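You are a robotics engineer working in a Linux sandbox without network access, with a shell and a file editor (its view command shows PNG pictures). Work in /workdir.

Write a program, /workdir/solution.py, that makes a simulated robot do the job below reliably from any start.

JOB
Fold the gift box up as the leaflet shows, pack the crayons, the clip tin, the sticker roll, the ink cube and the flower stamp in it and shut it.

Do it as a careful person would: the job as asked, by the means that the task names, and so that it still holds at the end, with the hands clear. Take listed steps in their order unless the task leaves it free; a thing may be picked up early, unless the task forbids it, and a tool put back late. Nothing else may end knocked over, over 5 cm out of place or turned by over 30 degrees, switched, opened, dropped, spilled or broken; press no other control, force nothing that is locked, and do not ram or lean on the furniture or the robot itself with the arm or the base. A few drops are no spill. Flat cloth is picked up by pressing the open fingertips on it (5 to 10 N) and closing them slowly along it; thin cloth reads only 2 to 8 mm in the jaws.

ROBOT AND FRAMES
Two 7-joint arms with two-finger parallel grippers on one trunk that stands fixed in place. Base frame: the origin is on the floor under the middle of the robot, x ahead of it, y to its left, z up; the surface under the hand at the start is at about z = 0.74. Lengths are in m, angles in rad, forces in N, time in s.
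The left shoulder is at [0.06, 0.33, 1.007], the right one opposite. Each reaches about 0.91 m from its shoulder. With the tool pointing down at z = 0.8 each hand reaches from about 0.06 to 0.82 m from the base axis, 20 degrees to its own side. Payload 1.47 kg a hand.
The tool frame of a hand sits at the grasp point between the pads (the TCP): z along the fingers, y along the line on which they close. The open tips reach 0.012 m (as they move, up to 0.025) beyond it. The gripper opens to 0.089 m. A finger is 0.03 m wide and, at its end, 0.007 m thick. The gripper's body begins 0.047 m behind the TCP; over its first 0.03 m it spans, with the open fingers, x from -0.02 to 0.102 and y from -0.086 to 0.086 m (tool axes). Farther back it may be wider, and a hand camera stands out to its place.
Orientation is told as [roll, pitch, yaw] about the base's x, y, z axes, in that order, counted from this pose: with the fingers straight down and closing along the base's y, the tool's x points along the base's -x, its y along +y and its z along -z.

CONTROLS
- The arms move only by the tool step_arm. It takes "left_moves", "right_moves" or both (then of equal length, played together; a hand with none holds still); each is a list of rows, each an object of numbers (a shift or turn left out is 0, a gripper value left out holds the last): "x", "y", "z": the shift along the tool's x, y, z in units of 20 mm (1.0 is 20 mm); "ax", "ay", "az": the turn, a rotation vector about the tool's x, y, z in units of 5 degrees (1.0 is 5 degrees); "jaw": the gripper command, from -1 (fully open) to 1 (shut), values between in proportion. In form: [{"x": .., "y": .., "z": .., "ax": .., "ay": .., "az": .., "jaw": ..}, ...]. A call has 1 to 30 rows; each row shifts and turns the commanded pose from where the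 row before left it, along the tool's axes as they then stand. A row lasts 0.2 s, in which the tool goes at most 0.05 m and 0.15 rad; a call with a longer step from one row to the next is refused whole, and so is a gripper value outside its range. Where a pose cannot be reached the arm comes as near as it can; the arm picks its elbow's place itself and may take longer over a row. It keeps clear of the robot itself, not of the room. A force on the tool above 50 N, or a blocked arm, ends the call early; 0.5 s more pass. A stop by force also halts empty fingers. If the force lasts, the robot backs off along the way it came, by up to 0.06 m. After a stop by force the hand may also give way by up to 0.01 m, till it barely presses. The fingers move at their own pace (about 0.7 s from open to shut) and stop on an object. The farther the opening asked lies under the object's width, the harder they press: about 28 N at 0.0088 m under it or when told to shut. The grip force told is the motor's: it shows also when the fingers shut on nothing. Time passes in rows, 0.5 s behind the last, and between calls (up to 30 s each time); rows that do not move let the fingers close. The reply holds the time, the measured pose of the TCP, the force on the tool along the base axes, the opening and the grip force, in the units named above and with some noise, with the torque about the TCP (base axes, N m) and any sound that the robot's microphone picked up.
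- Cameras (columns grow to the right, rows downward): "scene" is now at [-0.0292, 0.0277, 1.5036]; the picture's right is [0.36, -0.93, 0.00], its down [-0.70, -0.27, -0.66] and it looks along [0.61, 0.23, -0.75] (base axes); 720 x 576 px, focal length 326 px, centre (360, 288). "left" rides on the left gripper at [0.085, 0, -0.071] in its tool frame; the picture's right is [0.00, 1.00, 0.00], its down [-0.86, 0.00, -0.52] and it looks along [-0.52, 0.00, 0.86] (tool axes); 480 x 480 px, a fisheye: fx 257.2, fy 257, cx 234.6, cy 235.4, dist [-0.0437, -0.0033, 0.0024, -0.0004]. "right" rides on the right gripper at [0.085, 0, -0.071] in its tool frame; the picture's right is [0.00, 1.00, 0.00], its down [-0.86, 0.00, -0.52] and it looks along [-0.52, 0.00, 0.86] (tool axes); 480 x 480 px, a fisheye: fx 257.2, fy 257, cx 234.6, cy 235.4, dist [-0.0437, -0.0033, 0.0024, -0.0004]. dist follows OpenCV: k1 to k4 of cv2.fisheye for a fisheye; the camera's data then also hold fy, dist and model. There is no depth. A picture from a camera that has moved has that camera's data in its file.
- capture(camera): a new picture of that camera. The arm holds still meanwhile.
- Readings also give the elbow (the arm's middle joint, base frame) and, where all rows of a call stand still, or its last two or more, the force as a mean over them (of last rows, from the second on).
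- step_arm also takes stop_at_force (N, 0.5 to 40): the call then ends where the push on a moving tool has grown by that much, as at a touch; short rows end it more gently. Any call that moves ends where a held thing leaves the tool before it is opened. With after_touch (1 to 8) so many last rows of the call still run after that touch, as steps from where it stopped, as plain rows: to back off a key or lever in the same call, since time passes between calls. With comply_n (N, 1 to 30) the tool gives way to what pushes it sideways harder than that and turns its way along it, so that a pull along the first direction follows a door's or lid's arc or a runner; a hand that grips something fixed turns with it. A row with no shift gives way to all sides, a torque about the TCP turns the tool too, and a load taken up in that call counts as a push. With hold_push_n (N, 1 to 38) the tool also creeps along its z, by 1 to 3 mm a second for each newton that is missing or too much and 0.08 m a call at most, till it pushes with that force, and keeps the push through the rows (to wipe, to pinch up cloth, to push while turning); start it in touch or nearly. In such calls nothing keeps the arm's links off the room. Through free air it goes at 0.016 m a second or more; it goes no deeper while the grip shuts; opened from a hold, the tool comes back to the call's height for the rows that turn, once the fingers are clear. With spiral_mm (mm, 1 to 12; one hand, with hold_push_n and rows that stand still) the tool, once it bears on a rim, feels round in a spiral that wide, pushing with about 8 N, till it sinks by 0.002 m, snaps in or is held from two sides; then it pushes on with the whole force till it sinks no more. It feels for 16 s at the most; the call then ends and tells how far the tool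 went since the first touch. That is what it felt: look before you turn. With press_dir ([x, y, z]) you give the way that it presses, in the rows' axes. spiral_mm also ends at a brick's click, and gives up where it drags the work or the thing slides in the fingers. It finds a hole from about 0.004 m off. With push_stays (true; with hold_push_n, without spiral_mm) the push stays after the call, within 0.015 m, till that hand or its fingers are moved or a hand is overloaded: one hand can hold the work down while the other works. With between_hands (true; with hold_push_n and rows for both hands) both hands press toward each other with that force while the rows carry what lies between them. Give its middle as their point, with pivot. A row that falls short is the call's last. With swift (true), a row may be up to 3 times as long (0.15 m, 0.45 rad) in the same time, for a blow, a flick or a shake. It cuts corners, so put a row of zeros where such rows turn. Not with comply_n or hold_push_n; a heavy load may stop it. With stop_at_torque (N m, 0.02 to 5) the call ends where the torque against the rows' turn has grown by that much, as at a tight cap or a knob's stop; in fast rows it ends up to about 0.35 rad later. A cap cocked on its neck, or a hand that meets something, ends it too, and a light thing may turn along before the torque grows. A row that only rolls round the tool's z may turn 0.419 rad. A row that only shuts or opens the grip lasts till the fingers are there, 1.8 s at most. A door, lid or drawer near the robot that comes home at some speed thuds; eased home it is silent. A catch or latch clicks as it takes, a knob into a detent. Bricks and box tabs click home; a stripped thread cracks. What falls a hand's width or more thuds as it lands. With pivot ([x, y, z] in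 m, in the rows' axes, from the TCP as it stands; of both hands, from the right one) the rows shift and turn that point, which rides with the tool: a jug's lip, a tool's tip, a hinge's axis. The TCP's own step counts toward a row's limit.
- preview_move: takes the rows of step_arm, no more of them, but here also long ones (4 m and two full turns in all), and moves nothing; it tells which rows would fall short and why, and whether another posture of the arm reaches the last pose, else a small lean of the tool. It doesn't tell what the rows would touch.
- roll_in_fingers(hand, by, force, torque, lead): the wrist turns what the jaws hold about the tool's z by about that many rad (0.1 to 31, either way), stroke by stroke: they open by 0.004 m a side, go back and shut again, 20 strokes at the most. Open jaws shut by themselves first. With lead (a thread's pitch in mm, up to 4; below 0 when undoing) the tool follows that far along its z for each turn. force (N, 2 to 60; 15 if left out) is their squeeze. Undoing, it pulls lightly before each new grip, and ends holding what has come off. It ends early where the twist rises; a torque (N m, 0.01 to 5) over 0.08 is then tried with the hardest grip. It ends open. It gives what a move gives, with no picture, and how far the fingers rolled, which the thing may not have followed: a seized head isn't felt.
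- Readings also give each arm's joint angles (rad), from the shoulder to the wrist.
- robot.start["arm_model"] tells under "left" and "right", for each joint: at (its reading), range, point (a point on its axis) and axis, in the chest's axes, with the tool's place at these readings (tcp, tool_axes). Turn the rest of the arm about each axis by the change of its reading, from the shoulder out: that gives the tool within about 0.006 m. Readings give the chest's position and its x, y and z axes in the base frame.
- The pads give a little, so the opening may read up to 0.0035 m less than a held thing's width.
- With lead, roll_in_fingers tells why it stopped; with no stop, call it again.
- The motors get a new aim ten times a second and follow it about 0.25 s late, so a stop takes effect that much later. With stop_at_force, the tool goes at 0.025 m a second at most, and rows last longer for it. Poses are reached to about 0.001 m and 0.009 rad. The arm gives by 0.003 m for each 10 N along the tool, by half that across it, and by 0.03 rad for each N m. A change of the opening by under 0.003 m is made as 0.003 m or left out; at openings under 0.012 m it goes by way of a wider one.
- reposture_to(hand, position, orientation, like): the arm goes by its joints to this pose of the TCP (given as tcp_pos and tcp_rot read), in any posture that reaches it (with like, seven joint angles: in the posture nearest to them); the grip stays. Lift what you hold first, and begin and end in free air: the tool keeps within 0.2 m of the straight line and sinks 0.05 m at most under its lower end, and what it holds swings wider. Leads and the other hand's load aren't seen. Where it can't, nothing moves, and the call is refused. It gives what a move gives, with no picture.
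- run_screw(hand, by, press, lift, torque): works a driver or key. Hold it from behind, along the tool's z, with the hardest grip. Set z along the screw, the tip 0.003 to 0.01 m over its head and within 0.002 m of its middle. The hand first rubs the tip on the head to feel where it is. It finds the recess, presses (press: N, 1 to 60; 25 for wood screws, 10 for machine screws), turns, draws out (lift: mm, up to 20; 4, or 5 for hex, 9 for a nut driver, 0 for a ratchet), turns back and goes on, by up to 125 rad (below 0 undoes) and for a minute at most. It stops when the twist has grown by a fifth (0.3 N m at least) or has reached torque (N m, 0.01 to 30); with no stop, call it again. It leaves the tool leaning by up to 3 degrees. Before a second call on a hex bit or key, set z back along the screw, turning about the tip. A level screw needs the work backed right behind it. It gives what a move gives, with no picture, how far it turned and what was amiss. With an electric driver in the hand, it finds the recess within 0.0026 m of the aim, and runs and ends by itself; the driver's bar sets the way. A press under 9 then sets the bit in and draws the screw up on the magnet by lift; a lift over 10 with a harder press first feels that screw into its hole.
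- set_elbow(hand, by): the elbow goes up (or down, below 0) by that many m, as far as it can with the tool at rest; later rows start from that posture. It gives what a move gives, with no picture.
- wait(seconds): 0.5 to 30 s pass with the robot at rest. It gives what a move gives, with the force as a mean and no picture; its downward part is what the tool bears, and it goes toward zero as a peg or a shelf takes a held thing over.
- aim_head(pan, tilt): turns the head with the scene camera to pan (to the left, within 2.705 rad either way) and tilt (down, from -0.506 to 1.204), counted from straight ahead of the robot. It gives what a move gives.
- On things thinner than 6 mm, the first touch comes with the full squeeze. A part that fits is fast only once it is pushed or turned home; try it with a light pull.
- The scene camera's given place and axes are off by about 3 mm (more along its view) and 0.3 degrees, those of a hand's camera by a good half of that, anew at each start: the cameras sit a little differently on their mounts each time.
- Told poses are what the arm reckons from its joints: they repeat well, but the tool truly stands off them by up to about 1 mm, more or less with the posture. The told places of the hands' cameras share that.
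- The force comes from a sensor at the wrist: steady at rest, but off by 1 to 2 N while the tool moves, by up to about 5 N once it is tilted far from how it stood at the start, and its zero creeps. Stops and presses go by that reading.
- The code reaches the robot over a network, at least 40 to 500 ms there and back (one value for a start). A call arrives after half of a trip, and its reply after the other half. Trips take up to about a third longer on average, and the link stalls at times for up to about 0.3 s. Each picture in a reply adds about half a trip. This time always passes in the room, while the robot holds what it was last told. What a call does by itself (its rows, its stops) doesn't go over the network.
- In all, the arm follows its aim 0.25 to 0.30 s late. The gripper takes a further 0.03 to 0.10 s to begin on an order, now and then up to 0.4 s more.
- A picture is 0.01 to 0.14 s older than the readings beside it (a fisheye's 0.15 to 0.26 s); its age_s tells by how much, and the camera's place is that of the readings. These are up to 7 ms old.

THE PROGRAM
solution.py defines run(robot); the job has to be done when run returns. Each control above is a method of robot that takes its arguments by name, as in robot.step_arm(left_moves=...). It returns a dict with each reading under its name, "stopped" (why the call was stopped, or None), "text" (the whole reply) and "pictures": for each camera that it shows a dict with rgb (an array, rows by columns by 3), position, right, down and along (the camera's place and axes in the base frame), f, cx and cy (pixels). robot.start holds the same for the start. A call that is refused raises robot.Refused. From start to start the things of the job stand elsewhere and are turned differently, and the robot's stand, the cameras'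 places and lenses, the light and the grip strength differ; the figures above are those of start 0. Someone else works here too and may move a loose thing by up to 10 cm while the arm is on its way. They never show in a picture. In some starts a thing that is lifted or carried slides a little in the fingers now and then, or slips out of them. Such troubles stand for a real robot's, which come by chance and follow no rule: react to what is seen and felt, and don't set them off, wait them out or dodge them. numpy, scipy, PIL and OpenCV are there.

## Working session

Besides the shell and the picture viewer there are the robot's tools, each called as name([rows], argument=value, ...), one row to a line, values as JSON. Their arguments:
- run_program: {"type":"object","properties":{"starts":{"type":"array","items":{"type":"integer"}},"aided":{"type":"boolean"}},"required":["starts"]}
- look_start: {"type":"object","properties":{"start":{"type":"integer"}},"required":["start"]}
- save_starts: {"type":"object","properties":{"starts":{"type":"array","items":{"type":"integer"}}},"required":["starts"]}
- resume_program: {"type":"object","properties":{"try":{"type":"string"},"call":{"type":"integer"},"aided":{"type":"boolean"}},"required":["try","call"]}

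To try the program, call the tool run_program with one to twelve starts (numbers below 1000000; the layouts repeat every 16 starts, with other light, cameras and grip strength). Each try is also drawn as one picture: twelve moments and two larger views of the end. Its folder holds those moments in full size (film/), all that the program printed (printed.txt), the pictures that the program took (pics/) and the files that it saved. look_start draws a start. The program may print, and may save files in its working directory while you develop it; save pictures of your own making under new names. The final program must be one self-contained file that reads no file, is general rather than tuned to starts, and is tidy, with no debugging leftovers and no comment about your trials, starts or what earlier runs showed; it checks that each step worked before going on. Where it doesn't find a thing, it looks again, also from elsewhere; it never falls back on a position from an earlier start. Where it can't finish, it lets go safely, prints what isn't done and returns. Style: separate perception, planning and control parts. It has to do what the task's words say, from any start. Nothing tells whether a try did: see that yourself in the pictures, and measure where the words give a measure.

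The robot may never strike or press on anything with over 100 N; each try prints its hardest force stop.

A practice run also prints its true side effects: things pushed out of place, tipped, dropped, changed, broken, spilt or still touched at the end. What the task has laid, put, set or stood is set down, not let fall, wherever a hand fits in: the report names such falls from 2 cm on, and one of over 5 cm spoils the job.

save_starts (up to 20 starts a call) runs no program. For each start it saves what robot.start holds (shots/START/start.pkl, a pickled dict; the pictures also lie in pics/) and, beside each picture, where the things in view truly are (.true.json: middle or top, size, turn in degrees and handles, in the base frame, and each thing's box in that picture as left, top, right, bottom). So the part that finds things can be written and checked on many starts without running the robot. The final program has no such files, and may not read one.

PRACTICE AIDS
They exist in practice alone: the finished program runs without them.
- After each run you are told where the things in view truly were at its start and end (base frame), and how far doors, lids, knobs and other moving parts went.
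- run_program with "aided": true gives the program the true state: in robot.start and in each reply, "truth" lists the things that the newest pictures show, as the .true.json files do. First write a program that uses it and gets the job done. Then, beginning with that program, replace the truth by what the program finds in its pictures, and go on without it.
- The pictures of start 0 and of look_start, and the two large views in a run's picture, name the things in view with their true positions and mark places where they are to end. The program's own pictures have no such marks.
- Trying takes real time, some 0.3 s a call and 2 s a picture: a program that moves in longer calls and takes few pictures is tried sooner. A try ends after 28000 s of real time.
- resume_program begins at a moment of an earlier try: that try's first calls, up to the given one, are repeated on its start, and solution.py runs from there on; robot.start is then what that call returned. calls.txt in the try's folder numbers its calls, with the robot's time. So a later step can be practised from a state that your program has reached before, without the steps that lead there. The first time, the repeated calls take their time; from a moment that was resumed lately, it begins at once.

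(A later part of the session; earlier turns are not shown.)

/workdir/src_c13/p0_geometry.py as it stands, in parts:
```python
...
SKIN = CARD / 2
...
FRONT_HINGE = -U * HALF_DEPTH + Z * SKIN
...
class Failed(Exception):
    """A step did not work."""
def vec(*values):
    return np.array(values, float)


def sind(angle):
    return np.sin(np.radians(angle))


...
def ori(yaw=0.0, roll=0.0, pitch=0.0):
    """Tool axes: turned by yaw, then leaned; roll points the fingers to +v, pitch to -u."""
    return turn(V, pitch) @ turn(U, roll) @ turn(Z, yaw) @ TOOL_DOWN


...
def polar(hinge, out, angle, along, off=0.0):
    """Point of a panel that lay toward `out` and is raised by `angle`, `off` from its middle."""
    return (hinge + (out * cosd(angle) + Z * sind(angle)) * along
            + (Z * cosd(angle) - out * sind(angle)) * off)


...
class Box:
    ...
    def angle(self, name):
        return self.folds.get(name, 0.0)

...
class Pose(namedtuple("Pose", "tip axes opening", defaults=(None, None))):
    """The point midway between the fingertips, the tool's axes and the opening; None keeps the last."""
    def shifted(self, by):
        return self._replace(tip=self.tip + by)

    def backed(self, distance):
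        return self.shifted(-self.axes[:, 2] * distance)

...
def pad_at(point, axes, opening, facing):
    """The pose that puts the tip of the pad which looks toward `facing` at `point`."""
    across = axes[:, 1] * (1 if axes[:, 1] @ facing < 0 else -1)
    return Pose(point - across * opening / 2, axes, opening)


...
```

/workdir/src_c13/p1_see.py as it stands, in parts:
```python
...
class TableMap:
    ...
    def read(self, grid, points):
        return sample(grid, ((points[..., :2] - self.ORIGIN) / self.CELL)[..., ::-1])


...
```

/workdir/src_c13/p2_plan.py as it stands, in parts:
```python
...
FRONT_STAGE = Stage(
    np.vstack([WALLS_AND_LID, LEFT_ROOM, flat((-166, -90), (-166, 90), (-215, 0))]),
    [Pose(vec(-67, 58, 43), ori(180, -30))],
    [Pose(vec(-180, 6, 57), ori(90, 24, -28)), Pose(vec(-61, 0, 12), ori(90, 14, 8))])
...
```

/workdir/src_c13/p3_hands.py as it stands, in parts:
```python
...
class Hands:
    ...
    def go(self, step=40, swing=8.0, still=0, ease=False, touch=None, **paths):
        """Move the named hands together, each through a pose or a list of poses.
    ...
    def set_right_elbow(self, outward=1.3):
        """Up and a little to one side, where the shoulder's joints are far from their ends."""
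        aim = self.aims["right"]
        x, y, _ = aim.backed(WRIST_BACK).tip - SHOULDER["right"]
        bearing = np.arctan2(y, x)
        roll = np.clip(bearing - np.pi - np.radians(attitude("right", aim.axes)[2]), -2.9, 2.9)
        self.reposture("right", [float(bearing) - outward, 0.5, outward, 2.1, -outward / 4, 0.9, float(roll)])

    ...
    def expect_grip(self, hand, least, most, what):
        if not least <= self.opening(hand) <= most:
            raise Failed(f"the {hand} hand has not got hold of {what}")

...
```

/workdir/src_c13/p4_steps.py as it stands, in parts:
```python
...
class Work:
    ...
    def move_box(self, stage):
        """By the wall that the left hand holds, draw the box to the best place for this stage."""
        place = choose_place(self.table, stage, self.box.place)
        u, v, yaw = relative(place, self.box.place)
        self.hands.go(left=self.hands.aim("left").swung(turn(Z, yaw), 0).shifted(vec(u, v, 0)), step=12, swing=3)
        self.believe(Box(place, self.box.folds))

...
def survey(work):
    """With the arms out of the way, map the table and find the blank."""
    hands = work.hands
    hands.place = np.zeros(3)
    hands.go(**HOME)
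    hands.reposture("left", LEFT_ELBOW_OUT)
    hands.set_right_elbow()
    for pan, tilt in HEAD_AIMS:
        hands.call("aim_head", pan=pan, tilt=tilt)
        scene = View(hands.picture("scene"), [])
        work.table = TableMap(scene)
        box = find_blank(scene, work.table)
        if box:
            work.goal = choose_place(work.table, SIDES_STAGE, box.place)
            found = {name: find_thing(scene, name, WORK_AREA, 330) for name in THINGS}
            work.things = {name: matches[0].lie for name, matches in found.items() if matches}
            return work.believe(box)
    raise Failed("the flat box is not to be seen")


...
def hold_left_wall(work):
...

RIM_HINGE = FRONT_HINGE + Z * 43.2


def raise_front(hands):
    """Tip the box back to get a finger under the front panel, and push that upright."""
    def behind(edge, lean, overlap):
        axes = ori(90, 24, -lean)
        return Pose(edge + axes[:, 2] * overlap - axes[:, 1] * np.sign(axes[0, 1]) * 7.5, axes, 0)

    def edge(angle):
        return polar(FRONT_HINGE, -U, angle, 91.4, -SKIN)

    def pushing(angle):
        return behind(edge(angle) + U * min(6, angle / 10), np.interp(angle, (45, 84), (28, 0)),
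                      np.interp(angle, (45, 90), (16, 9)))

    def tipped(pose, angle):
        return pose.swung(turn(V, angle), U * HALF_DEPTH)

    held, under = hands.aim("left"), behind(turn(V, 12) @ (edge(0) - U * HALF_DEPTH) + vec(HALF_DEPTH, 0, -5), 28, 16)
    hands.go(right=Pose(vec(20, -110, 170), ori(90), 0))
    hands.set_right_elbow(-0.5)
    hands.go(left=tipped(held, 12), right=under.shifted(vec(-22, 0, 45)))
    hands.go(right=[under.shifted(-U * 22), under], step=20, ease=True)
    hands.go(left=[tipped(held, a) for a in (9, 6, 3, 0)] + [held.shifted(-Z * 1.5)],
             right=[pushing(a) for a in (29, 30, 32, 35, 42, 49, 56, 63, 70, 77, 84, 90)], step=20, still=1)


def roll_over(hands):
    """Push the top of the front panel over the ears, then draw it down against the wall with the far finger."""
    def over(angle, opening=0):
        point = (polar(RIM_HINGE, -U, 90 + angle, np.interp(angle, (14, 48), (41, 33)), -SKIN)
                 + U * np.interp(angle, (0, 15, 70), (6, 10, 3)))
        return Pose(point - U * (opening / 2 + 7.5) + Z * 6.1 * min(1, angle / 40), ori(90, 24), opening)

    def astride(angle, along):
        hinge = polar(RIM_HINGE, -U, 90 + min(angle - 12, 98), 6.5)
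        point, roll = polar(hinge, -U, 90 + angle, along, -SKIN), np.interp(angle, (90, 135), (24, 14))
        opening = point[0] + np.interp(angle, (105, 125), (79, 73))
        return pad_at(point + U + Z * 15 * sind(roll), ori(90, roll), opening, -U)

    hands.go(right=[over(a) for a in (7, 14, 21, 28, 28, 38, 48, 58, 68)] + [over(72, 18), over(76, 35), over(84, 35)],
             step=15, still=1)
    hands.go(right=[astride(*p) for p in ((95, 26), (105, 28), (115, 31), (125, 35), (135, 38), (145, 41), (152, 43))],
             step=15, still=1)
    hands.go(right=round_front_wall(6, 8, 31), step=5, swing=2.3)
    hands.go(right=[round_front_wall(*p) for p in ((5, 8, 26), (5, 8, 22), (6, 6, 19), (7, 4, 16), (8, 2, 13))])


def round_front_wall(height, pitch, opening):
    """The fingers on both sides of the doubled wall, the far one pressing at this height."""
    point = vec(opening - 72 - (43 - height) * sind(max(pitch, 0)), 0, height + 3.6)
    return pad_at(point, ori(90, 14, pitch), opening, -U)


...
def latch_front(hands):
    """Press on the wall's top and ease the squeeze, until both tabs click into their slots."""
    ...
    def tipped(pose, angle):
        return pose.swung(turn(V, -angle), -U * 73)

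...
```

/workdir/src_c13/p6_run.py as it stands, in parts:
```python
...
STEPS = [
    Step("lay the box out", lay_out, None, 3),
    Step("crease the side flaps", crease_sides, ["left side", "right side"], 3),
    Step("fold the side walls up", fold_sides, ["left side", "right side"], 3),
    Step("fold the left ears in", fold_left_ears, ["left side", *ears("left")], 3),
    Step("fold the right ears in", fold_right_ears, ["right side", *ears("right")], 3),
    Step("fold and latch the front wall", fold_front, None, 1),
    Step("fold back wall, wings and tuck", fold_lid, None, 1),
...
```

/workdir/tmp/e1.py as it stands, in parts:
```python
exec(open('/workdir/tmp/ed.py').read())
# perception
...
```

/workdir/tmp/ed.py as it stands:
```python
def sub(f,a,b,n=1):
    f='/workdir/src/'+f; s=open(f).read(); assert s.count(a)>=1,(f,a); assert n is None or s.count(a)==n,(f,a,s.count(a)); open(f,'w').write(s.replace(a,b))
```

View /workdir/tmp/v.png

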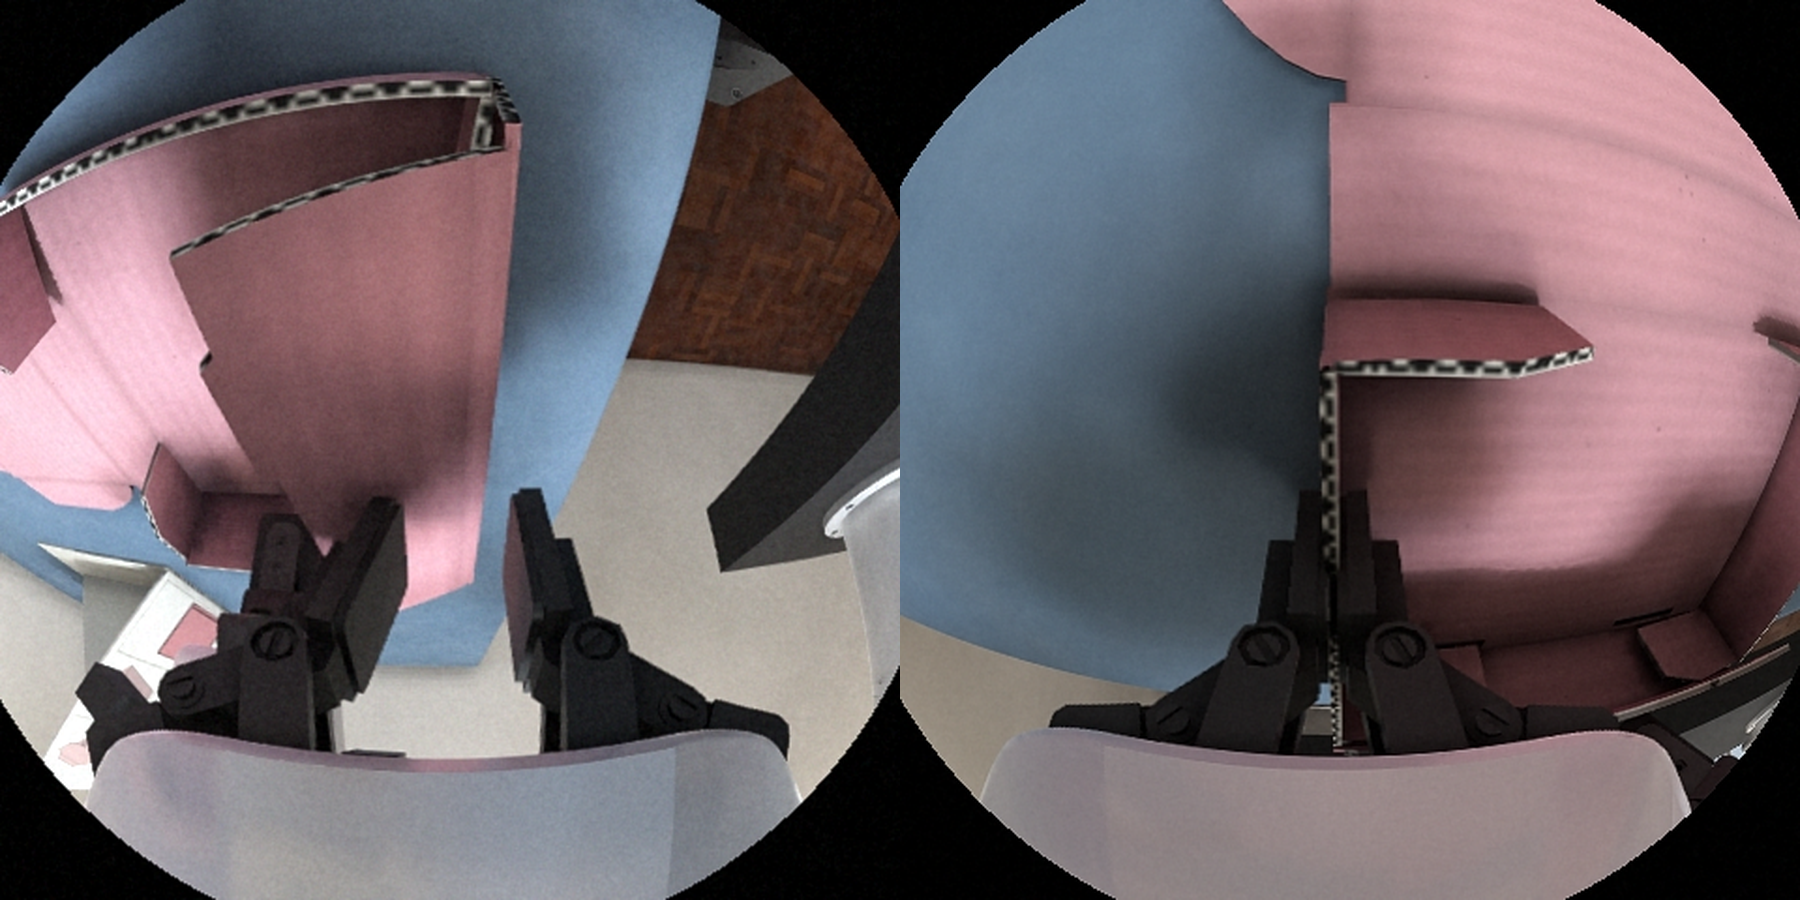

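```bash
cd /workdir && cat src/p0_geometry.py && grep -n "^def \|^class " src/p1_see.py src/p2_plan.py
```

```text
"""Fold the gift box, pack the five things in it and shut it.

Parts: geometry, perception, planning, control (the hands, then the steps of the job), run.
Lengths are in mm, angles in degrees, forces in N. The table frame is the base frame lifted to
the table top. The box frame lies under the middle of the box's floor, with u toward the lid,
v to the left and z up.
"""
import contextlib
import functools
import itertools
import re
from collections import namedtuple

import cv2
import numpy as np
from scipy import ndimage
from scipy.optimize import least_squares
from scipy.spatial.transform import Rotation

# ======================================================================================
# Geometry
# ======================================================================================

U, V, Z = np.eye(3)
TABLE_TOP = np.array([0.0, 0.0, 740.0])
TOOL_DOWN = np.diag([-1.0, 1.0, -1.0])
SIDE = {"left": 1, "right": -1}
OTHER = {"left": "right", "right": "left"}
YAW_FROM = {"left": -35, "right": -315}

CARD = 2.8
SKIN = CARD / 2
HALF_DEPTH, HALF_WIDTH = 71.6, 91.6
WALL, EAR_HINGE = 42.9, 68.3
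LID_LENGTH, LID_HALF_WIDTH = 132.5, 87.7
FRONT_HINGE = -U * HALF_DEPTH + Z * SKIN
BACK_HINGE = U * HALF_DEPTH + Z * SKIN


class Failed(Exception):
    """A step did not work."""


def vec(*values):
    return np.array(values, float)


def sind(angle):
    return np.sin(np.radians(angle))


def cosd(angle):
    return np.cos(np.radians(angle))


def wrap(angle, period=360):
    return (angle + period / 2) % period - period / 2


def turn(axis, angle):
    return Rotation.from_rotvec(axis * np.radians(angle)).as_matrix()


def ori(yaw=0.0, roll=0.0, pitch=0.0):
    """Tool axes: turned by yaw, then leaned; roll points the fingers to +v, pitch to -u."""
    return turn(V, pitch) @ turn(U, roll) @ turn(Z, yaw) @ TOOL_DOWN


def attitude(hand, axes):
    """The tool's lean about x and y, and its yaw as counted within that wrist's range."""
    axis = np.cross(-Z, axes[:, 2])
    lean = axis * np.degrees(np.arctan2(np.linalg.norm(axis), -axes[2, 2])) / max(np.linalg.norm(axis), 1e-12)
    upright = turn(lean, -1) @ axes @ TOOL_DOWN
    yaw = np.degrees(np.arctan2(upright[1, 0], upright[0, 0]))
    return vec(*lean[:2], (yaw - YAW_FROM[hand]) % 360 + YAW_FROM[hand])


def polar(hinge, out, angle, along, off=0.0):
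    """Point of a panel that lay toward `out` and is raised by `angle`, `off` from its middle."""
    return (hinge + (out * cosd(angle) + Z * sind(angle)) * along
            + (Z * cosd(angle) - out * sind(angle)) * off)


def placed(points, place):
    """Box-frame points in the table frame, for a box at (x, y, yaw) or an array of such."""
    x, y, yaw = (np.asarray(place, float)[..., i, None] for i in range(3))
    u, v, z = np.asarray(points, float).T
    c, s = cosd(yaw), sind(yaw)
    return np.stack([x + c * u - s * v, y + s * u + c * v, z + 0 * x], -1)


def relative(place, frame):
    """A table-frame (x, y, yaw) as seen from a box at `frame`."""
    return turn(Z, -frame[2]) @ (place - frame)


def near(place, other, shift, twist):
    return np.hypot(*(place - other)[:2]) < shift and abs(place[2] - other[2]) < twist


# A panel's corners are those of the flat blank; the edge from the last to the first is its hinge.
Panel = namedtuple("Panel", "parent out corners")


def blank_panels():
    def across(*half):
        return [(u, -v) for u, v in half] + list(half[::-1])

    panels = {
        "floor": Panel(None, U, across((-71.6, 91.6), (71.6, 91.6))),
        "front": Panel("floor", -U, across((-71.6, 91.5), (-114.8, 91.5))),
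        "rim": Panel("front", -U, across((-114.8, 88.3), (-121.3, 88.3))),
        "inner": Panel("rim", -U, across((-121.3, 88.3), (-163, 86), (-163, 66), (-166, 64),
                                         (-166, 35), (-163, 33))),
        "back": Panel("floor", U, across((71.6, 91.5), (114.5, 91.5))),
        "lid": Panel("back", U, across((114.5, 87.7), (243, 87.7), (247, 81))),
        "tuck": Panel("lid", U, across((247, 81), (282, 70))),
    }
    for hand, s in SIDE.items():
        for name, parent, out, corners in (
            (" side", "floor", V * s, [(-68.3, 91.6), (-68.3, 134.5), (68.3, 134.5), (68.3, 91.6)]),
            (" front ear", hand + " side", -U,
             [(-68.3, 94.5), (-124.5, 94.5), (-124.5, 122.5), (-103, 132.5), (-68.3, 132.5)]),
            (" back ear", hand + " side", U,
             [(68.3, 94.5), (118.5, 94.5), (118.5, 122.5), (98, 132.5), (68.3, 132.5)]),
            (" wing", "lid", V * s, [(120, 87.7), (126, 100), (139, 111), (158, 122), (226, 122), (238, 87.7)]),
        ):
            panels[hand + name] = Panel(parent, out, [(u, v * s) for u, v in corners])
    return panels


PANELS = blank_panels()


def rim_points(name, spacing=5.0):
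    """Points along a flat panel's edges, the outward direction at each, and which lie on a crease."""
    corners = np.c_[PANELS[name].corners, np.full(len(PANELS[name].corners), SKIN)]
    ends = np.roll(corners, -1, axis=0)
    sense = np.sign(np.cross(corners, ends)[:, 2].sum())
    points, outs = [], []
    for a, b in zip(corners, ends):
        length = np.linalg.norm(b - a)
        count = max(1, round(length / spacing))
        points += [a + (b - a) * (i + 0.5) / count for i in range(count)]
        outs += [np.cross(b - a, Z) * sense / length] * count
    points, creased = np.array(points), np.zeros(len(points), bool)
    for other, panel in PANELS.items():
        if name in (other, panel.parent):
            low, high = np.sort([panel.corners[0], panel.corners[-1]], axis=0)
            creased |= ((points[:, :2] > low - 0.5) & (points[:, :2] < high + 0.5)).all(1)
    return points, np.array(outs), creased


RIMS = {name: rim_points(name) for name in PANELS}


def panel_frames(folds):
    """(rotation, shift) that takes each panel from the flat blank to the box frame."""
    frames = {"floor": (np.eye(3), np.zeros(3))}
    for name, panel in PANELS.items():
        if panel.parent:
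            rotation, shift = frames[panel.parent]
            hinge = vec(*panel.corners[0], SKIN)
            fold = turn(np.cross(panel.out, Z), folds.get(name, 0.0))
            frames[name] = rotation @ fold, rotation @ (hinge - fold @ hinge) + shift
    return frames


class Box:
    """What is known of the box: its place (x, y, yaw), the angle of each fold, and how well seen."""

    def __init__(self, place, folds=()):
        self.place, self.folds, self.support = vec(*place), dict(folds), {}

    def angle(self, name):
        return self.folds.get(name, 0.0)

    def with_folds(self, folds):
        return Box(self.place, {**self.folds, **folds})

    def points(self, flat_points=None):
        """Table-frame places of points given per panel on the flat blank; by default all edges."""
        frames = panel_frames(self.folds)
        flat_points = flat_points or {name: rim[0] for name, rim in RIMS.items()}
        return placed(np.vstack([p @ frames[n][0].T + frames[n][1] for n, p in flat_points.items()]), self.place)


class Pose(namedtuple("Pose", "tip axes opening", defaults=(None, None))):
    """The point midway between the fingertips, the tool's axes and the opening; None keeps the last."""

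    def shifted(self, by):
        return self._replace(tip=self.tip + by)

    def backed(self, distance):
        return self.shifted(-self.axes[:, 2] * distance)

    def opened(self, opening):
        return self._replace(opening=opening)

    def swung(self, rotation, centre):
        return Pose(rotation @ (self.tip - centre) + centre, rotation @ self.axes, self.opening)

    def into(self, place):
        """This pose of the table frame as seen from a box at `place`."""
        return self.shifted(-vec(*place[:2], 0)).swung(turn(Z, -place[2]), 0)

    def out_of(self, place):
        return self.swung(turn(Z, place[2]), 0).shifted(vec(*place[:2], 0))


def pad_at(point, axes, opening, facing):
    """The pose that puts the tip of the pad which looks toward `facing` at `point`."""
    across = axes[:, 1] * (1 if axes[:, 1] @ facing < 0 else -1)
    return Pose(point - across * opening / 2, axes, opening)


def tip_drop(axes, opening=0.0):
    """How far the fingertips' lowest corner lies under their middle."""
    return abs(axes[2, 0]) * 15.6 + abs(axes[2, 1]) * (4.6 + opening / 2)


# The things in packing order. `coloured` is how far the colour mostly reaches down from the top, and
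# `symmetry` the turn after which a thing is the same to grip.
Thing = namedtuple("Thing", "length width height coloured round symmetry")
THINGS = {
    "crayons": Thing(70, 38, 18, 18, False, 180),
    "clip tin": Thing(46, 46, 18, 5, True, 15),
    "sticker roll": Thing(40, 40, 19, 19, True, 15),
    "ink cube": Thing(34, 34, 19, 9, False, 90),
    "flower stamp": Thing(32, 32, 20, 20, False, 90),
}
FLOOR = 3.5
RAYS = np.c_[cosd(np.arange(0, 360, 11.25)), sind(np.arange(0, 360, 11.25))]


class Lie(namedtuple("Lie", "name middle axes")):
    """How a thing lies: its middle, and its axes along its length, its width and toward its top."""

    def ring(self, depth=0.0, scale=1.0):
        """Points round the thing, `depth` under its top."""
        thing = THINGS[self.name]
        rays = RAYS if thing.round else RAYS / np.abs(RAYS).max(1, keepdims=True)
        points = np.c_[rays * [thing.length, thing.width] * scale / 2, np.full(len(rays), thing.height / 2 - depth)]
        return self.middle + points @ self.axes.T

    def points(self):
        return np.vstack([self.ring(), self.ring(THINGS[self.name].height), self.ring(scale=0.6)])

    def tilt(self):
        return np.degrees(np.arccos(min(abs(self.axes[2, 2]), 1)))

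    def tipped(self, axis, angle, height=0.0):
        """The thing turned about one of its own axes, with its lowest point this far over the floor."""
        lie = self._replace(axes=self.axes @ turn(axis, angle))
        return lie._replace(middle=lie.middle + Z * (FLOOR + height - lie.points()[:, 2].min()))

    def moved(self, start, end):
        """Where the thing comes to lie when it is carried from one pose to another."""
        rotation = end.axes @ start.axes.T
        return Lie(self.name, end.tip + rotation @ (self.middle - start.tip), rotation @ self.axes)

    def into(self, place):
        return Lie(self.name, *Pose(self.middle, self.axes).into(place)[:2])

    def out_of(self, place):
        return Lie(self.name, *Pose(self.middle, self.axes).out_of(place)[:2])


def lying(name, point, yaw=0.0):
    """The thing flat on the tray or on the box's floor at this point."""
    return Lie(name, vec(*point[:2], FLOOR + THINGS[name].height / 2), turn(Z, yaw))
src/p1_see.py:27:def sample(image, pixels):
src/p1_see.py:32:def ramp(values, low, high):
src/p1_see.py:36:def largest_blob(mask):
src/p1_see.py:41:class View:
src/p1_see.py:116:class Edges:
src/p1_see.py:193:def fit_box(views, box, free=(), mount=None):
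src/p1_see.py:225:def search_box(view, box, shift, twist):
src/p1_see.py:240:def search_fold(views, box, name):
src/p1_see.py:249:def measure_box(views, box, free=(), mount=None):
src/p1_see.py:264:class TableMap:
src/p1_see.py:292:def find_blank(view, table):
src/p1_see.py:309:def colour_patches(view, name):
src/p1_see.py:325:def fit_thing(patches, start, leeway, box):
src/p1_see.py:353:def find_thing(view, name, around, radius, box=None):
src/p1_see.py:369:def mistaken(lie, known):
src/p1_see.py:375:def triangulate(matches, box):
src/p1_see.py:398:def overhang(view, colour, points):
src/p2_plan.py:12:def blank_outline():
src/p2_plan.py:19:def flat(*points):
src/p2_plan.py:45:def wrist_offset(hand, pose, place):
src/p2_plan.py:51:def reach_margin(hand, pose, place):
src/p2_plan.py:59:def wrist_turn(pose, place):
src/p2_plan.py:65:def place_margin(table, stage, places):
src/p2_plan.py:74:def choose_place(table, stage, start):
src/p2_plan.py:82:def slide_route(table, start, goal):
src/p2_plan.py:94:def slide_grips(places):
src/p2_plan.py:120:def at_spot(lie, spot):
src/p2_plan.py:125:def stowed(lie, spare=0.0):
src/p2_plan.py:131:def spot_in_box(name, others):
src/p2_plan.py:144:def hand_clearance(pose, points):
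src/p2_plan.py:155:def finger_tips(pose):
src/p2_plan.py:159:def vantages(point, box):
src/p2_plan.py:170:def grasps(lie):
src/p2_plan.py:186:def settled(put, lie, pick, spot):
src/p2_plan.py:192:def plan_transfer(lie, spot, obstacles, box):
src/p2_plan.py:221:def crowder(pick, others):
src/p2_plan.py:226:def free_spot(lie, obstacles, box, table):
```

```bash
cd /workdir && sed -n 112,262p src/p1_see.py && sed -n 1,100p src/p2_plan.py
```

```text
        x, y = np.indices(shape) * cell + np.reshape(origin, (2, 1, 1))
        return sample(image, self.project(np.stack([x, y, np.full(shape, height)], -1)))


class Edges:
    """The box's edges that a view should show: its outline, and cut edges as grey lines on pink."""

    def __init__(self, view, box):
        self.view = view
        home = Box((0, 0, 0), box.folds)
        eye = turn(Z, -box.place[2]) @ (view.position - vec(*box.place[:2], 0))
        frames = panel_frames(box.folds)
        cover = np.zeros(view.pink.shape, np.uint8)
        for name, (points, _, _) in RIMS.items():
            outline = view.project(box.points({name: points}))
            cv2.fillPoly(cover, [np.round(outline * 8).astype(np.int32)], 1, shift=3)
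        cover = cover.astype(np.float32)
        self.flat, normals, lines, owners = {}, [], [], []
        for name, (points, outs, creased) in RIMS.items():
            there = home.points({name: points})
            sight = (eye - there) @ frames[name][0]
            sight /= np.linalg.norm(sight, axis=1, keepdims=True)
            pixels, along, outward = (view.project(box.points({name: points + d}))
                                      for d in (0, np.cross(Z, outs), outs))
            normal = (along - pixels)[:, ::-1] * [1, -1]
            normal /= np.maximum(np.linalg.norm(normal, axis=1, keepdims=True), 1e-9)
            normal *= np.sign(((outward - pixels) * normal).sum(1, keepdims=True))
            inside, outside, beyond = (sample(cover, pixels + normal * d) > 0.5 for d in (-4, 3.5, 6))
            line = inside & outside & beyond & ~creased & (there[:, 2] > 25) & ((sight * outs).sum(1) > 0.5)
            if line.any():
                line[line] = ~self.covered(there[line], eye, frames, name)
            step = inside & ~outside & ~beyond & (np.abs(sight[:, 2]) > 0.2)
            keep = (line | step) & (sample(view.usable, pixels) > 0.5)
            on_face = np.sign(sight[:, 2:]) * Z * SKIN + outs * creased[:, None]
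            self.flat[name] = (points + on_face * step[:, None])[keep]
            normals.append(normal[keep])
            lines.append(line[keep])
            owners += [name] * keep.sum()
        self.normals, self.lines, self.owners = np.vstack(normals), np.concatenate(lines), np.array(owners)

    @staticmethod
    def covered(points, eye, frames, own):
        """Which points another panel hides from the eye."""
        hidden = np.zeros(len(points), bool)
        for name, (rotation, shift) in frames.items():
            start, end = (points - shift) @ rotation - Z * SKIN, (eye - shift) @ rotation - Z * SKIN
            for i in np.flatnonzero(start[:, 2] * end[2] < 0) if name != own else ():
                hit = start[i] + (end - start[i]) * start[i, 2] / (start[i, 2] - end[2])
                hidden[i] |= cv2.pointPolygonTest(np.float32(PANELS[name].corners), tuple(hit[:2]), True) > -2
        return hidden

    def pixels(self, box):
        return self.view.project(box.points(self.flat))

    def contrast(self, box, offsets):
        """How clearly the picture shows each edge point at these offsets along its normal."""
        at = self.pixels(box)[:, None] + self.normals[:, None] * offsets[:, None]
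        pink = [sample(self.view.pink, at + self.normals[:, None] * d) for d in (-3, -1.5, 0, 1.5, 3)]
        return np.where(self.lines[:, None], np.minimum(pink[0], pink[4]) - pink[2], pink[1] - pink[3])

    def search(self, box, reach):
        """Find each edge point in the picture within `reach` pixels."""
        offsets = np.arange(-reach, reach + 0.01, 0.25)
        contrast = self.contrast(box, offsets)
        best = np.argmax(contrast * (1 - 0.3 * (offsets / reach) ** 2), axis=1)
        peak = contrast[np.arange(len(best)), best]
        weight = np.clip(contrast - 0.6 * peak[:, None], 0, None) * (np.abs(offsets - offsets[best, None]) < 2)
        shift = weight @ offsets / np.maximum(weight.sum(1), 1e-6)
        self.found = self.pixels(box) + self.normals * shift[:, None]
        self.seen = (peak > sample(self.view.faintest, self.found) + 1e-6) & (np.abs(offsets[best]) < reach)
        return self

    def misfit(self, box):
        return ((self.pixels(box) - self.found) * self.normals).sum(1)

    def in_sight(self, box):
        """Which edge points lie in the picture with no hand in front of them."""
        clear = self.view.colour("card") + self.view.colour("table")
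        return sample(clear, self.pixels(box) - self.normals * 5) > 0.4


def fit_box(views, box, free=(), mount=None):
    """Refine the box's place, the `free` folds and, if it is given, the camera's mount.

    The result's `support` tells, for each panel and for "all", what share of its edges was seen.
    """
    def unpack(x):
        for view in views if mount is not None else ():
            view.set_mount(x[-6:])
        return Box(x[:3], {**box.folds, **dict(zip(free, x[3:]))})

    def residuals(x):
        trial = unpack(x)
        return np.concatenate([e.misfit(trial)[e.seen] for e in edges] + [(x - start) / leeway])

    start = vec(*box.place, *map(box.angle, free), *(() if mount is None else mount))
    leeway = vec(30, 30, 10, *[5] * len(free), *(() if mount is None else (1.0,) * 3 + (0.1,) * 3))
    x = start
    for reach, stride in ((12, 0.5), (7, 1.0), (4, 1.0), (3, 1.0)):
        edges = [Edges(view, unpack(x)).search(unpack(x), reach) for view in views]
        bounds = x - leeway * stride * 1.5, x + leeway * stride * 1.5
        x = least_squares(residuals, x, bounds=bounds, x_scale=leeway, loss="soft_l1", f_scale=reach / 6, max_nfev=8).x
    fitted = unpack(x)
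    good = np.concatenate([e.seen & (np.abs(e.misfit(fitted)) < 1.8) for e in edges])
    due = good | np.concatenate([e.in_sight(fitted) for e in edges])
    owners = np.concatenate([e.owners for e in edges])
    fitted.support = {n: good[owners == n].sum() / max(due[owners == n].sum(), 4) for n in PANELS}
    fitted.support["all"] = good.sum() / max(due.sum(), 0.4 * len(due), 1)
    if mount is not None:
        mount[:] = x[-6:]
    return fitted


def search_box(view, box, shift, twist):
    """The place, within `shift` and `twist` of the box's, where its outline matches best."""
    mask = largest_blob(ndimage.binary_closing(view.colour("card") > 0.5, iterations=2))
    on_outline = np.float32(ramp(ndimage.distance_transform_edt(mask) + ndimage.distance_transform_edt(~mask), 10, 0))
    edges = Edges(view, box)
    outline = Box((0, 0, 0), box.folds).points(edges.flat)[~edges.lines][::4]
    steps = np.arange(-shift, shift + 1, 8.0)
    best = (-np.inf, box.place)
    for yaw in np.arange(-twist, twist + 1, 4.0):
        places = box.place + np.array(list(itertools.product(steps, steps, [yaw])))
        score = sample(on_outline, view.project(placed(outline, places))).sum(1)
        best = max(best, (score.max(), places[score.argmax()]), key=lambda b: b[0])
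    return Box(best[1], box.folds)


def search_fold(views, box, name):
    """The box with the angle for one fold at which the pictures show its edges best."""
    def score(trial):
        return sum((np.clip(Edges(view, trial).contrast(trial, vec(-1.5, 0, 1.5)).max(1), 0, 16) - 7).sum()
                   for view in views)

    return max((box.with_folds({name: a}) for a in range(-40 if "ear" in name else 0, 116, 6)), key=score)


def measure_box(views, box, free=(), mount=None):
    """The box as the views show it, sought ever more widely round what is expected; None if not found."""
    for shift, twist in ((24, 8), (120, 24)):
        for rough in (box, search_box(views[-1], box, shift, twist))[shift > 24:]:
            fitted = fit_box(views, rough, free, mount)
            unsure = [name for name in free if fitted.support[name] < 0.4]
            for name in unsure:
                fitted = search_fold(views, fitted, name)
            if unsure:
                fitted = fit_box(views, fitted, free, mount)
            if fitted.support["all"] > 0.6:
                return fitted
    return None


# ======================================================================================
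# Planning
# ======================================================================================

SHOULDER = {"left": vec(60, 330, 267), "right": vec(60, -330, 267)}
WRIST_BACK, WRIST_ASIDE = 271.0, 76.0
ARM_FOLDED, ARM_STRETCHED = 134.0, 649.0
WRIST_TURN = 356.0


def blank_outline():
    """Points round the flat blank and along its middle."""
    points = Box((0, 0, 0)).points()
    outer = points[(np.abs(points[:, 1]) > 105) | (np.abs(points[:, 0] - 60) > 190)][::4]
    return np.vstack([outer, np.outer(range(-80, 221, 60), U)])


def flat(*points):
    return np.c_[points, np.zeros(len(points))]


# In the box's frame: what must lie on the table, and the room that the left hand takes beside the box.
FOOTING = flat((-75, 92), (-75, -92), (0, 160), (0, -160), (282, 0))
LEFT_ROOM = flat((-110, 320), (-50, 320), (10, 320), (60, 310), (95, 270), (130, 230), (155, 195), (0, 200), (80, 200))
BLANK = blank_outline()
WALLS_AND_LID = np.vstack([BLANK[BLANK[:, 0] > 120], flat(*itertools.product(range(-90, 91, 45), (-115, 0, 115)))])

# For each stage of the job, the room that it takes and the poses that are hardest to reach.
Stage = namedtuple("Stage", "room left right")
SIDES_STAGE = Stage(
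    np.vstack([BLANK, LEFT_ROOM, flat(*((u, -160) for u in range(-90, 91, 30)), (-120, -140), (120, -140))]),
    [Pose(vec(-114, 95, 8), ori(0, -10))], [Pose(vec(93, -91, 103), ori())])
FRONT_STAGE = Stage(
    np.vstack([WALLS_AND_LID, LEFT_ROOM, flat((-166, -90), (-166, 90), (-215, 0))]),
    [Pose(vec(-67, 58, 43), ori(180, -30))],
    [Pose(vec(-180, 6, 57), ori(90, 24, -28)), Pose(vec(-61, 0, 12), ori(90, 14, 8))])
LID_STAGE = Stage(
    np.vstack([WALLS_AND_LID, LEFT_ROOM, flat((195, -140), (175, 160), (235, 115), (295, 70))]),
    [Pose(vec(-72, 48, 20), ori(-90, -22, -12)), Pose(vec(250, 0, 220), ori(90, -8))],
    [Pose(vec(113, -116, 138), turn(Z, 60) @ ori(90, 20)), Pose(vec(46, -70, 140), turn(Z, -125) @ ori(-90, 20)),
     Pose(vec(-32, 50, 60), ori(-180, 0, -14))])


def wrist_offset(hand, pose, place):
    """From the shoulder to the wrist, and the tool's axis, for a box at `place` (or at each of many)."""
    wrist, ahead = np.moveaxis(placed([pose.backed(WRIST_BACK).tip, pose.backed(WRIST_BACK - 1).tip], place), -2, 0)
    return wrist - SHOULDER[hand], ahead - wrist


def reach_margin(hand, pose, place):
    """By how much the arm's length allows this pose."""
    offset, axis = wrist_offset(hand, pose, place)
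    along = (offset * axis).sum(-1)
    distance = np.hypot(np.sqrt((offset ** 2).sum(-1) - along ** 2) - WRIST_ASIDE, along)
    return np.minimum(ARM_STRETCHED - distance, distance - ARM_FOLDED)


def wrist_turn(pose, place):
    """How far the right arm's last joint is turned from its lower end in this pose."""
    offset, _ = wrist_offset("right", pose, place)
    return np.degrees(np.arctan2(offset[..., 1], offset[..., 0])) - attitude("right", pose.axes)[2] - place[..., 2]


def place_margin(table, stage, places):
    """The least spare room, to other things, the table's edge and the arms' reach, of a box at these places."""
    margins = [table.read(table.room, placed(stage.room, places)).min(-1),
               table.read(table.edge, placed(FOOTING, places)).min(-1) + 5]
    margins += [reach_margin(hand, pose, places) - 5 for hand in SIDE for pose in getattr(stage, hand)]
    margins += [3 * (WRIST_TURN - wrist_turn(pose, places)) for pose in stage.right]
    return np.min(margins, 0)


def choose_place(table, stage, start):
    """The best place for the box in this stage of the job, not needlessly far from `start`."""
    places = np.array(list(itertools.product(range(340, 580, 6), range(-40, 380, 6), range(-15, 16, 3))), float)
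    margin = place_margin(table, stage, places)
    way = np.linalg.norm((places - start) * [1, 1, 2], axis=1)
    return places[np.argmax(np.minimum(margin, 30) + 0.1 * margin - 0.25 * np.abs(places[:, 2]) - 0.08 * way)]


def slide_route(table, start, goal):
    """Places by way of which the blank slides from start to goal, keeping off other things."""
    detours = np.array(list(itertools.product(range(-60, 61, 15), range(-60, 61, 15), (-12, -6, 0, 6, 12))), float)
    vias = (start + goal) / 2 + detours
    share = np.linspace(0.2, 1, 5)[:, None, None]
    route = np.concatenate([start + (vias - start) * share, goal + (vias - goal) * share])
    room = table.read(table.room, placed(BLANK, route)).min(-1)
    footing = table.read(table.edge, placed(FOOTING[2:], route)).min(-1) - 20
    cost = np.clip(20 - np.minimum(room, footing), 0, None).sum(0) + 0.1 * np.linalg.norm(detours * [1, 1, 3], axis=1)
    return [vias[cost.argmin()], goal]


def slide_grips(places):
    """Poses, in the box's frame, from which both hands reach its side flaps at all these places."""
    grips = {}
    for hand, side in SIDE.items():
        options = []
        for u, roll, pitch in itertools.product((0, -30, -50), (8, 16, 25, 33), (0, -10, -20)):
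            axes = turn(Z, -places[0][2]) @ ori(10 + 10 * side, -roll * side, pitch)
```

```bash
cd /workdir && for d in runs/08[457]_*; do echo "$(basename $d) $(grep 'squeeze_front<latch' $d/log.txt | sed -E 's/.*\|r [^o]*o([0-9.]+).* I=([0-9]+).*/\1(\2)/' | tr '\n' ' ') presses $(grep -c 'press<latch' $d/log.txt)"; done; grep 'squeeze_front<latch' runs/087_start1006/log.txt runs/087_start142/log.txt | cut -d: -f2 | cut -c1-190; for d in runs/086*; do echo -n "$(wc -l < $d/calls.txt) "; done; ls runs | wc -l; grep -l "squeeze_front<latch" runs/*/log.txt | wc -l
```

```text
084_start113  presses 0
085_start122 9.6(110)  presses 2
085_start123 9.5(111)  presses 2
085_start124 9.2(103)  presses 2
085_start125 9.7(110)  presses 2
085_start126 9.7(110)  presses 2
085_start127 9.1(109)  presses 2
085_start128 9.7(110)  presses 2
085_start129 9.2(110)  presses 2
085_start130 9.2(111)  presses 2
085_start131 9.6(109)  presses 2
085_start132 9.7(110)  presses 2
085_start133 15.3(98) 13.5(106) 9.6(110)  presses 2
087_start1006 15.1(97) 14.4(102) 9.6(108)  presses 2
087_start142 14.8(99) 13.6(104) 9.6(110)  presses 2
087_start158 9.3(109)  presses 2
087_start174 9.3(111)  presses 2
#110 squeeze_front<latch_front |l 11.4,91.2,16.0 F 2.1,0.1,5.4 o3.2 |r -64.3,1.9,17.3 F -0.6,0.3,3.7 o15.1 | F=90 I=97 SL=90 SR=88 T=73 eLB=88 eLF=90 eRF=90 box 1,1 y0 t0
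#111 squeeze_front<latch_front |l 11.1,90.8,16.5 F 1.8,-0.6,6.8 o3.2 |r -65.6,1.4,18.2 F 0.6,2.4,0.5 o14.4 | F=91 I=102 SL=90 SR=88 T=70 eLB=88 eLF=92 eRF=92 box 1,-0 y0 t0
#112 squeeze_front<latch_front |l 11.3,90.3,16.2 F 2.0,-0.8,5.5 o3.2 |r -66.9,0.6,17.9 F -2.3,1.5,1.2 o9.6 | F=90 I=108 SL=90 SR=88 T=72 eLB=88 eLF=90 eRF=90 box 1,-1 y0 t0
#112 squeeze_front<latch_front |l 10.3,92.0,15.8 F -2.3,-0.9,7.5 o3.2 |r -66.1,1.6,16.6 F -0.7,1.3,3.6 o14.8 | F=90 I=99 SL=90 SR=88 T=72 eLB=87 eLF=90 eRF=90 box 0,0 y-0 t0
#113 squeeze_front<latch_front |l 10.1,91.5,16.1 F -1.5,-1.6,6.3 o2.8 |r -66.7,1.0,17.5 F 1.7,2.8,0.0 o13.6 | F=91 I=104 SL=90 SR=88 T=69 eLB=87 eLF=90 eRF=90 box 0,-0 y0 t0
#114 squeeze_front<latch_front |l 10.4,91.6,15.8 F -1.3,-1.4,5.9 o2.8 |r -67.8,0.8,17.4 F 0.1,3.2,-0.7 o9.6 | F=90 I=110 SL=90 SR=88 T=70 eLB=87 eLF=90 eRF=90 box 1,-0 y0 t0
299 312 294 296 298 307 133 310 307 296 298 322 177
66
```

```bash
cd /workdir && cat > /tmp/e.py <<'EOF'
exec(open('/workdir/tmp/ed.py').read())
s=open('/workdir/src/p4_steps.py').read()
a=s.index('def roll_over(hands):'); b=s.index('def round_front_wall(')
new='''def on_inner_panel(bend, opening=0, front=90):
    """The far finger on the inner panel, with that bent in by `bend` and the front wall raised by `front`."""
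    point = (polar(polar(FRONT_HINGE, -U, front, FRONT_WALL), -U, front + bend, np.interp(bend, (14, 48), (41, 33)), -SKIN)
             + U * np.interp(bend, (0, 15, 70), (6, 10, 3)))
    return Pose(point - U * (opening / 2 + 7.5) + Z * 6.1 * min(1, bend / 40), ori(90, 24), opening)


def astride_front(bend, along):
    """The far finger on the inner panel, and the near one outside the upright front wall."""
    hinge = polar(FRONT_HINGE + Z * FRONT_WALL, -U, 90 + min(bend - 12, 98), 6.5)
    point, roll = polar(hinge, -U, 90 + bend, along, -SKIN), np.interp(bend, (90, 135), (24, 14))
    opening = point[0] + np.interp(bend, (105, 125), (79, 73))
    return pad_at(point + U + Z * 15 * sind(roll), ori(90, roll), opening, -U)


def raise_front_again(hands, front, bend):
    """Push a front wall that has sprung half way back upright by its inner panel."""
    path = [on_inner_panel(bend, front=angle) for angle in np.linspace(front - 15, 90, 8)]
    hands.go(right=[path[0].shifted(vec(-15, 0, 50)), path[0].shifted(-U * 15)])
    hands.go(right=path, step=20, still=1)


def bend_front_in(hands, bend):
    """Push the top of the upright front panel over the ears, and get the fingers astride the wall."""
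    hands.go(right=[on_inner_panel(a) for a in (7, 14, 21, 28, 28, 38, 48, 58, 68) if a > bend]
             + [on_inner_panel(72, 18), on_inner_panel(76, 35), on_inner_panel(84, 35)], step=15, still=1)
    return [astride_front(95, 26), astride_front(105, 28)]


def catch_front(hands, front):
    """Push a front wall whose top is bent far in upright with the near finger, and get astride it."""
    def pushing(angle, pitch=-40, opening=70):
        return pad_at(polar(FRONT_HINGE, -U, angle, 36, -SKIN), ori(90, 16, pitch), opening, U)

    path = [pushing(angle) for angle in np.linspace(front - 15, 90, 8)]
    hands.go(right=[path[0].backed(60), path[0]])
    hands.go(right=path + [pushing(90, -40, 44)], step=15, still=2)
    return [pushing(90, -30, 42), pushing(90, -20, 40), pushing(90, -10, 39)]


def draw_inner_down(hands, way_in):
    """With the far finger, draw the inner panel down against the wall."""
    hands.go(right=way_in + [astride_front(*p) for p in ((115, 31), (125, 35), (135, 38), (145, 41), (152, 43))],
             step=15, still=1)
    hands.go(right=round_front_wall(6, 8, 31), step=5, swing=2.3)
    hands.go(right=[round_front_wall(*p) for p in ((5, 8, 26), (5, 8, 22), (6, 6, 19), (7, 4, 16), (8, 2, 13))])
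    hands.expect_grip("right", 7, 36, "the inner panel")


'''
s=s[:a]+new+s[b:]
s=s.replace('RIM_HINGE = FRONT_HINGE + Z * 43.2\n','FRONT_WALL = 43.2\n')
s=s.replace('''    hands.go(right=Pose(vec(20, -110, 170), ori(90), 0))
    hands.set_right_elbow(-0.5)
    hands.go(left=tipped(held, 12)''','''    hands.go(left=tipped(held, 12)''')
s=s.replace('''    hands = work.hands
    hold_left_wall(work)
    work.move_box(FRONT_STAGE)
    raise_front(hands)
    roll_over(hands)
    latch_front(hands)
''','''    hands, front, bend = work.hands, work.box.angle("front"), work.box.angle("rim")
    hold_left_wall(work)
    work.move_box(FRONT_STAGE)
    hands.go(right=Pose(vec(20, -110, 170), ori(90), 0))
    hands.set_right_elbow(-0.5)
    work.box.folds.update(front=52, rim=45)  # to where they spring back if the hand loses them
    if front < 20:
        raise_front(hands)
    elif bend < 65:
        raise_front_again(hands, front, bend)
    draw_inner_down(hands, bend_front_in(hands, bend) if bend < 65 else catch_front(hands, front))
    latch_front(hands)
''')
open('/workdir/src/p4_steps.py','w').write(s)
sub('p6_run.py','fold_front, None, 1)','fold_front, ["front", "rim"], 3)')
EOF
python3 /tmp/e.py && cat > src/exp.py <<'EOF'

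# harness: break off the front wall at chosen moments
_plan=['raise_front','bend_front_in','astride','squeeze_front']
def _abort_after(name):
    f0=globals()[name]
    def f(*a):
        r=f0(*a)
        if _plan and _plan[0]==name: _plan.pop(0); raise Failed('harness after '+name)
        return r
    globals()[name]=f
for _n in ('raise_front','bend_front_in','squeeze_front'): _abort_after(_n)
_rfw=round_front_wall
def round_front_wall(*a):
    if _plan and _plan[0]=='astride': _plan.pop(0); raise Failed('harness after astride')
    return _rfw(*a)
STEPS[5]=STEPS[5]._replace(tries=7)
EOF
./build.sh 0 6
```

```text
(no output)
```

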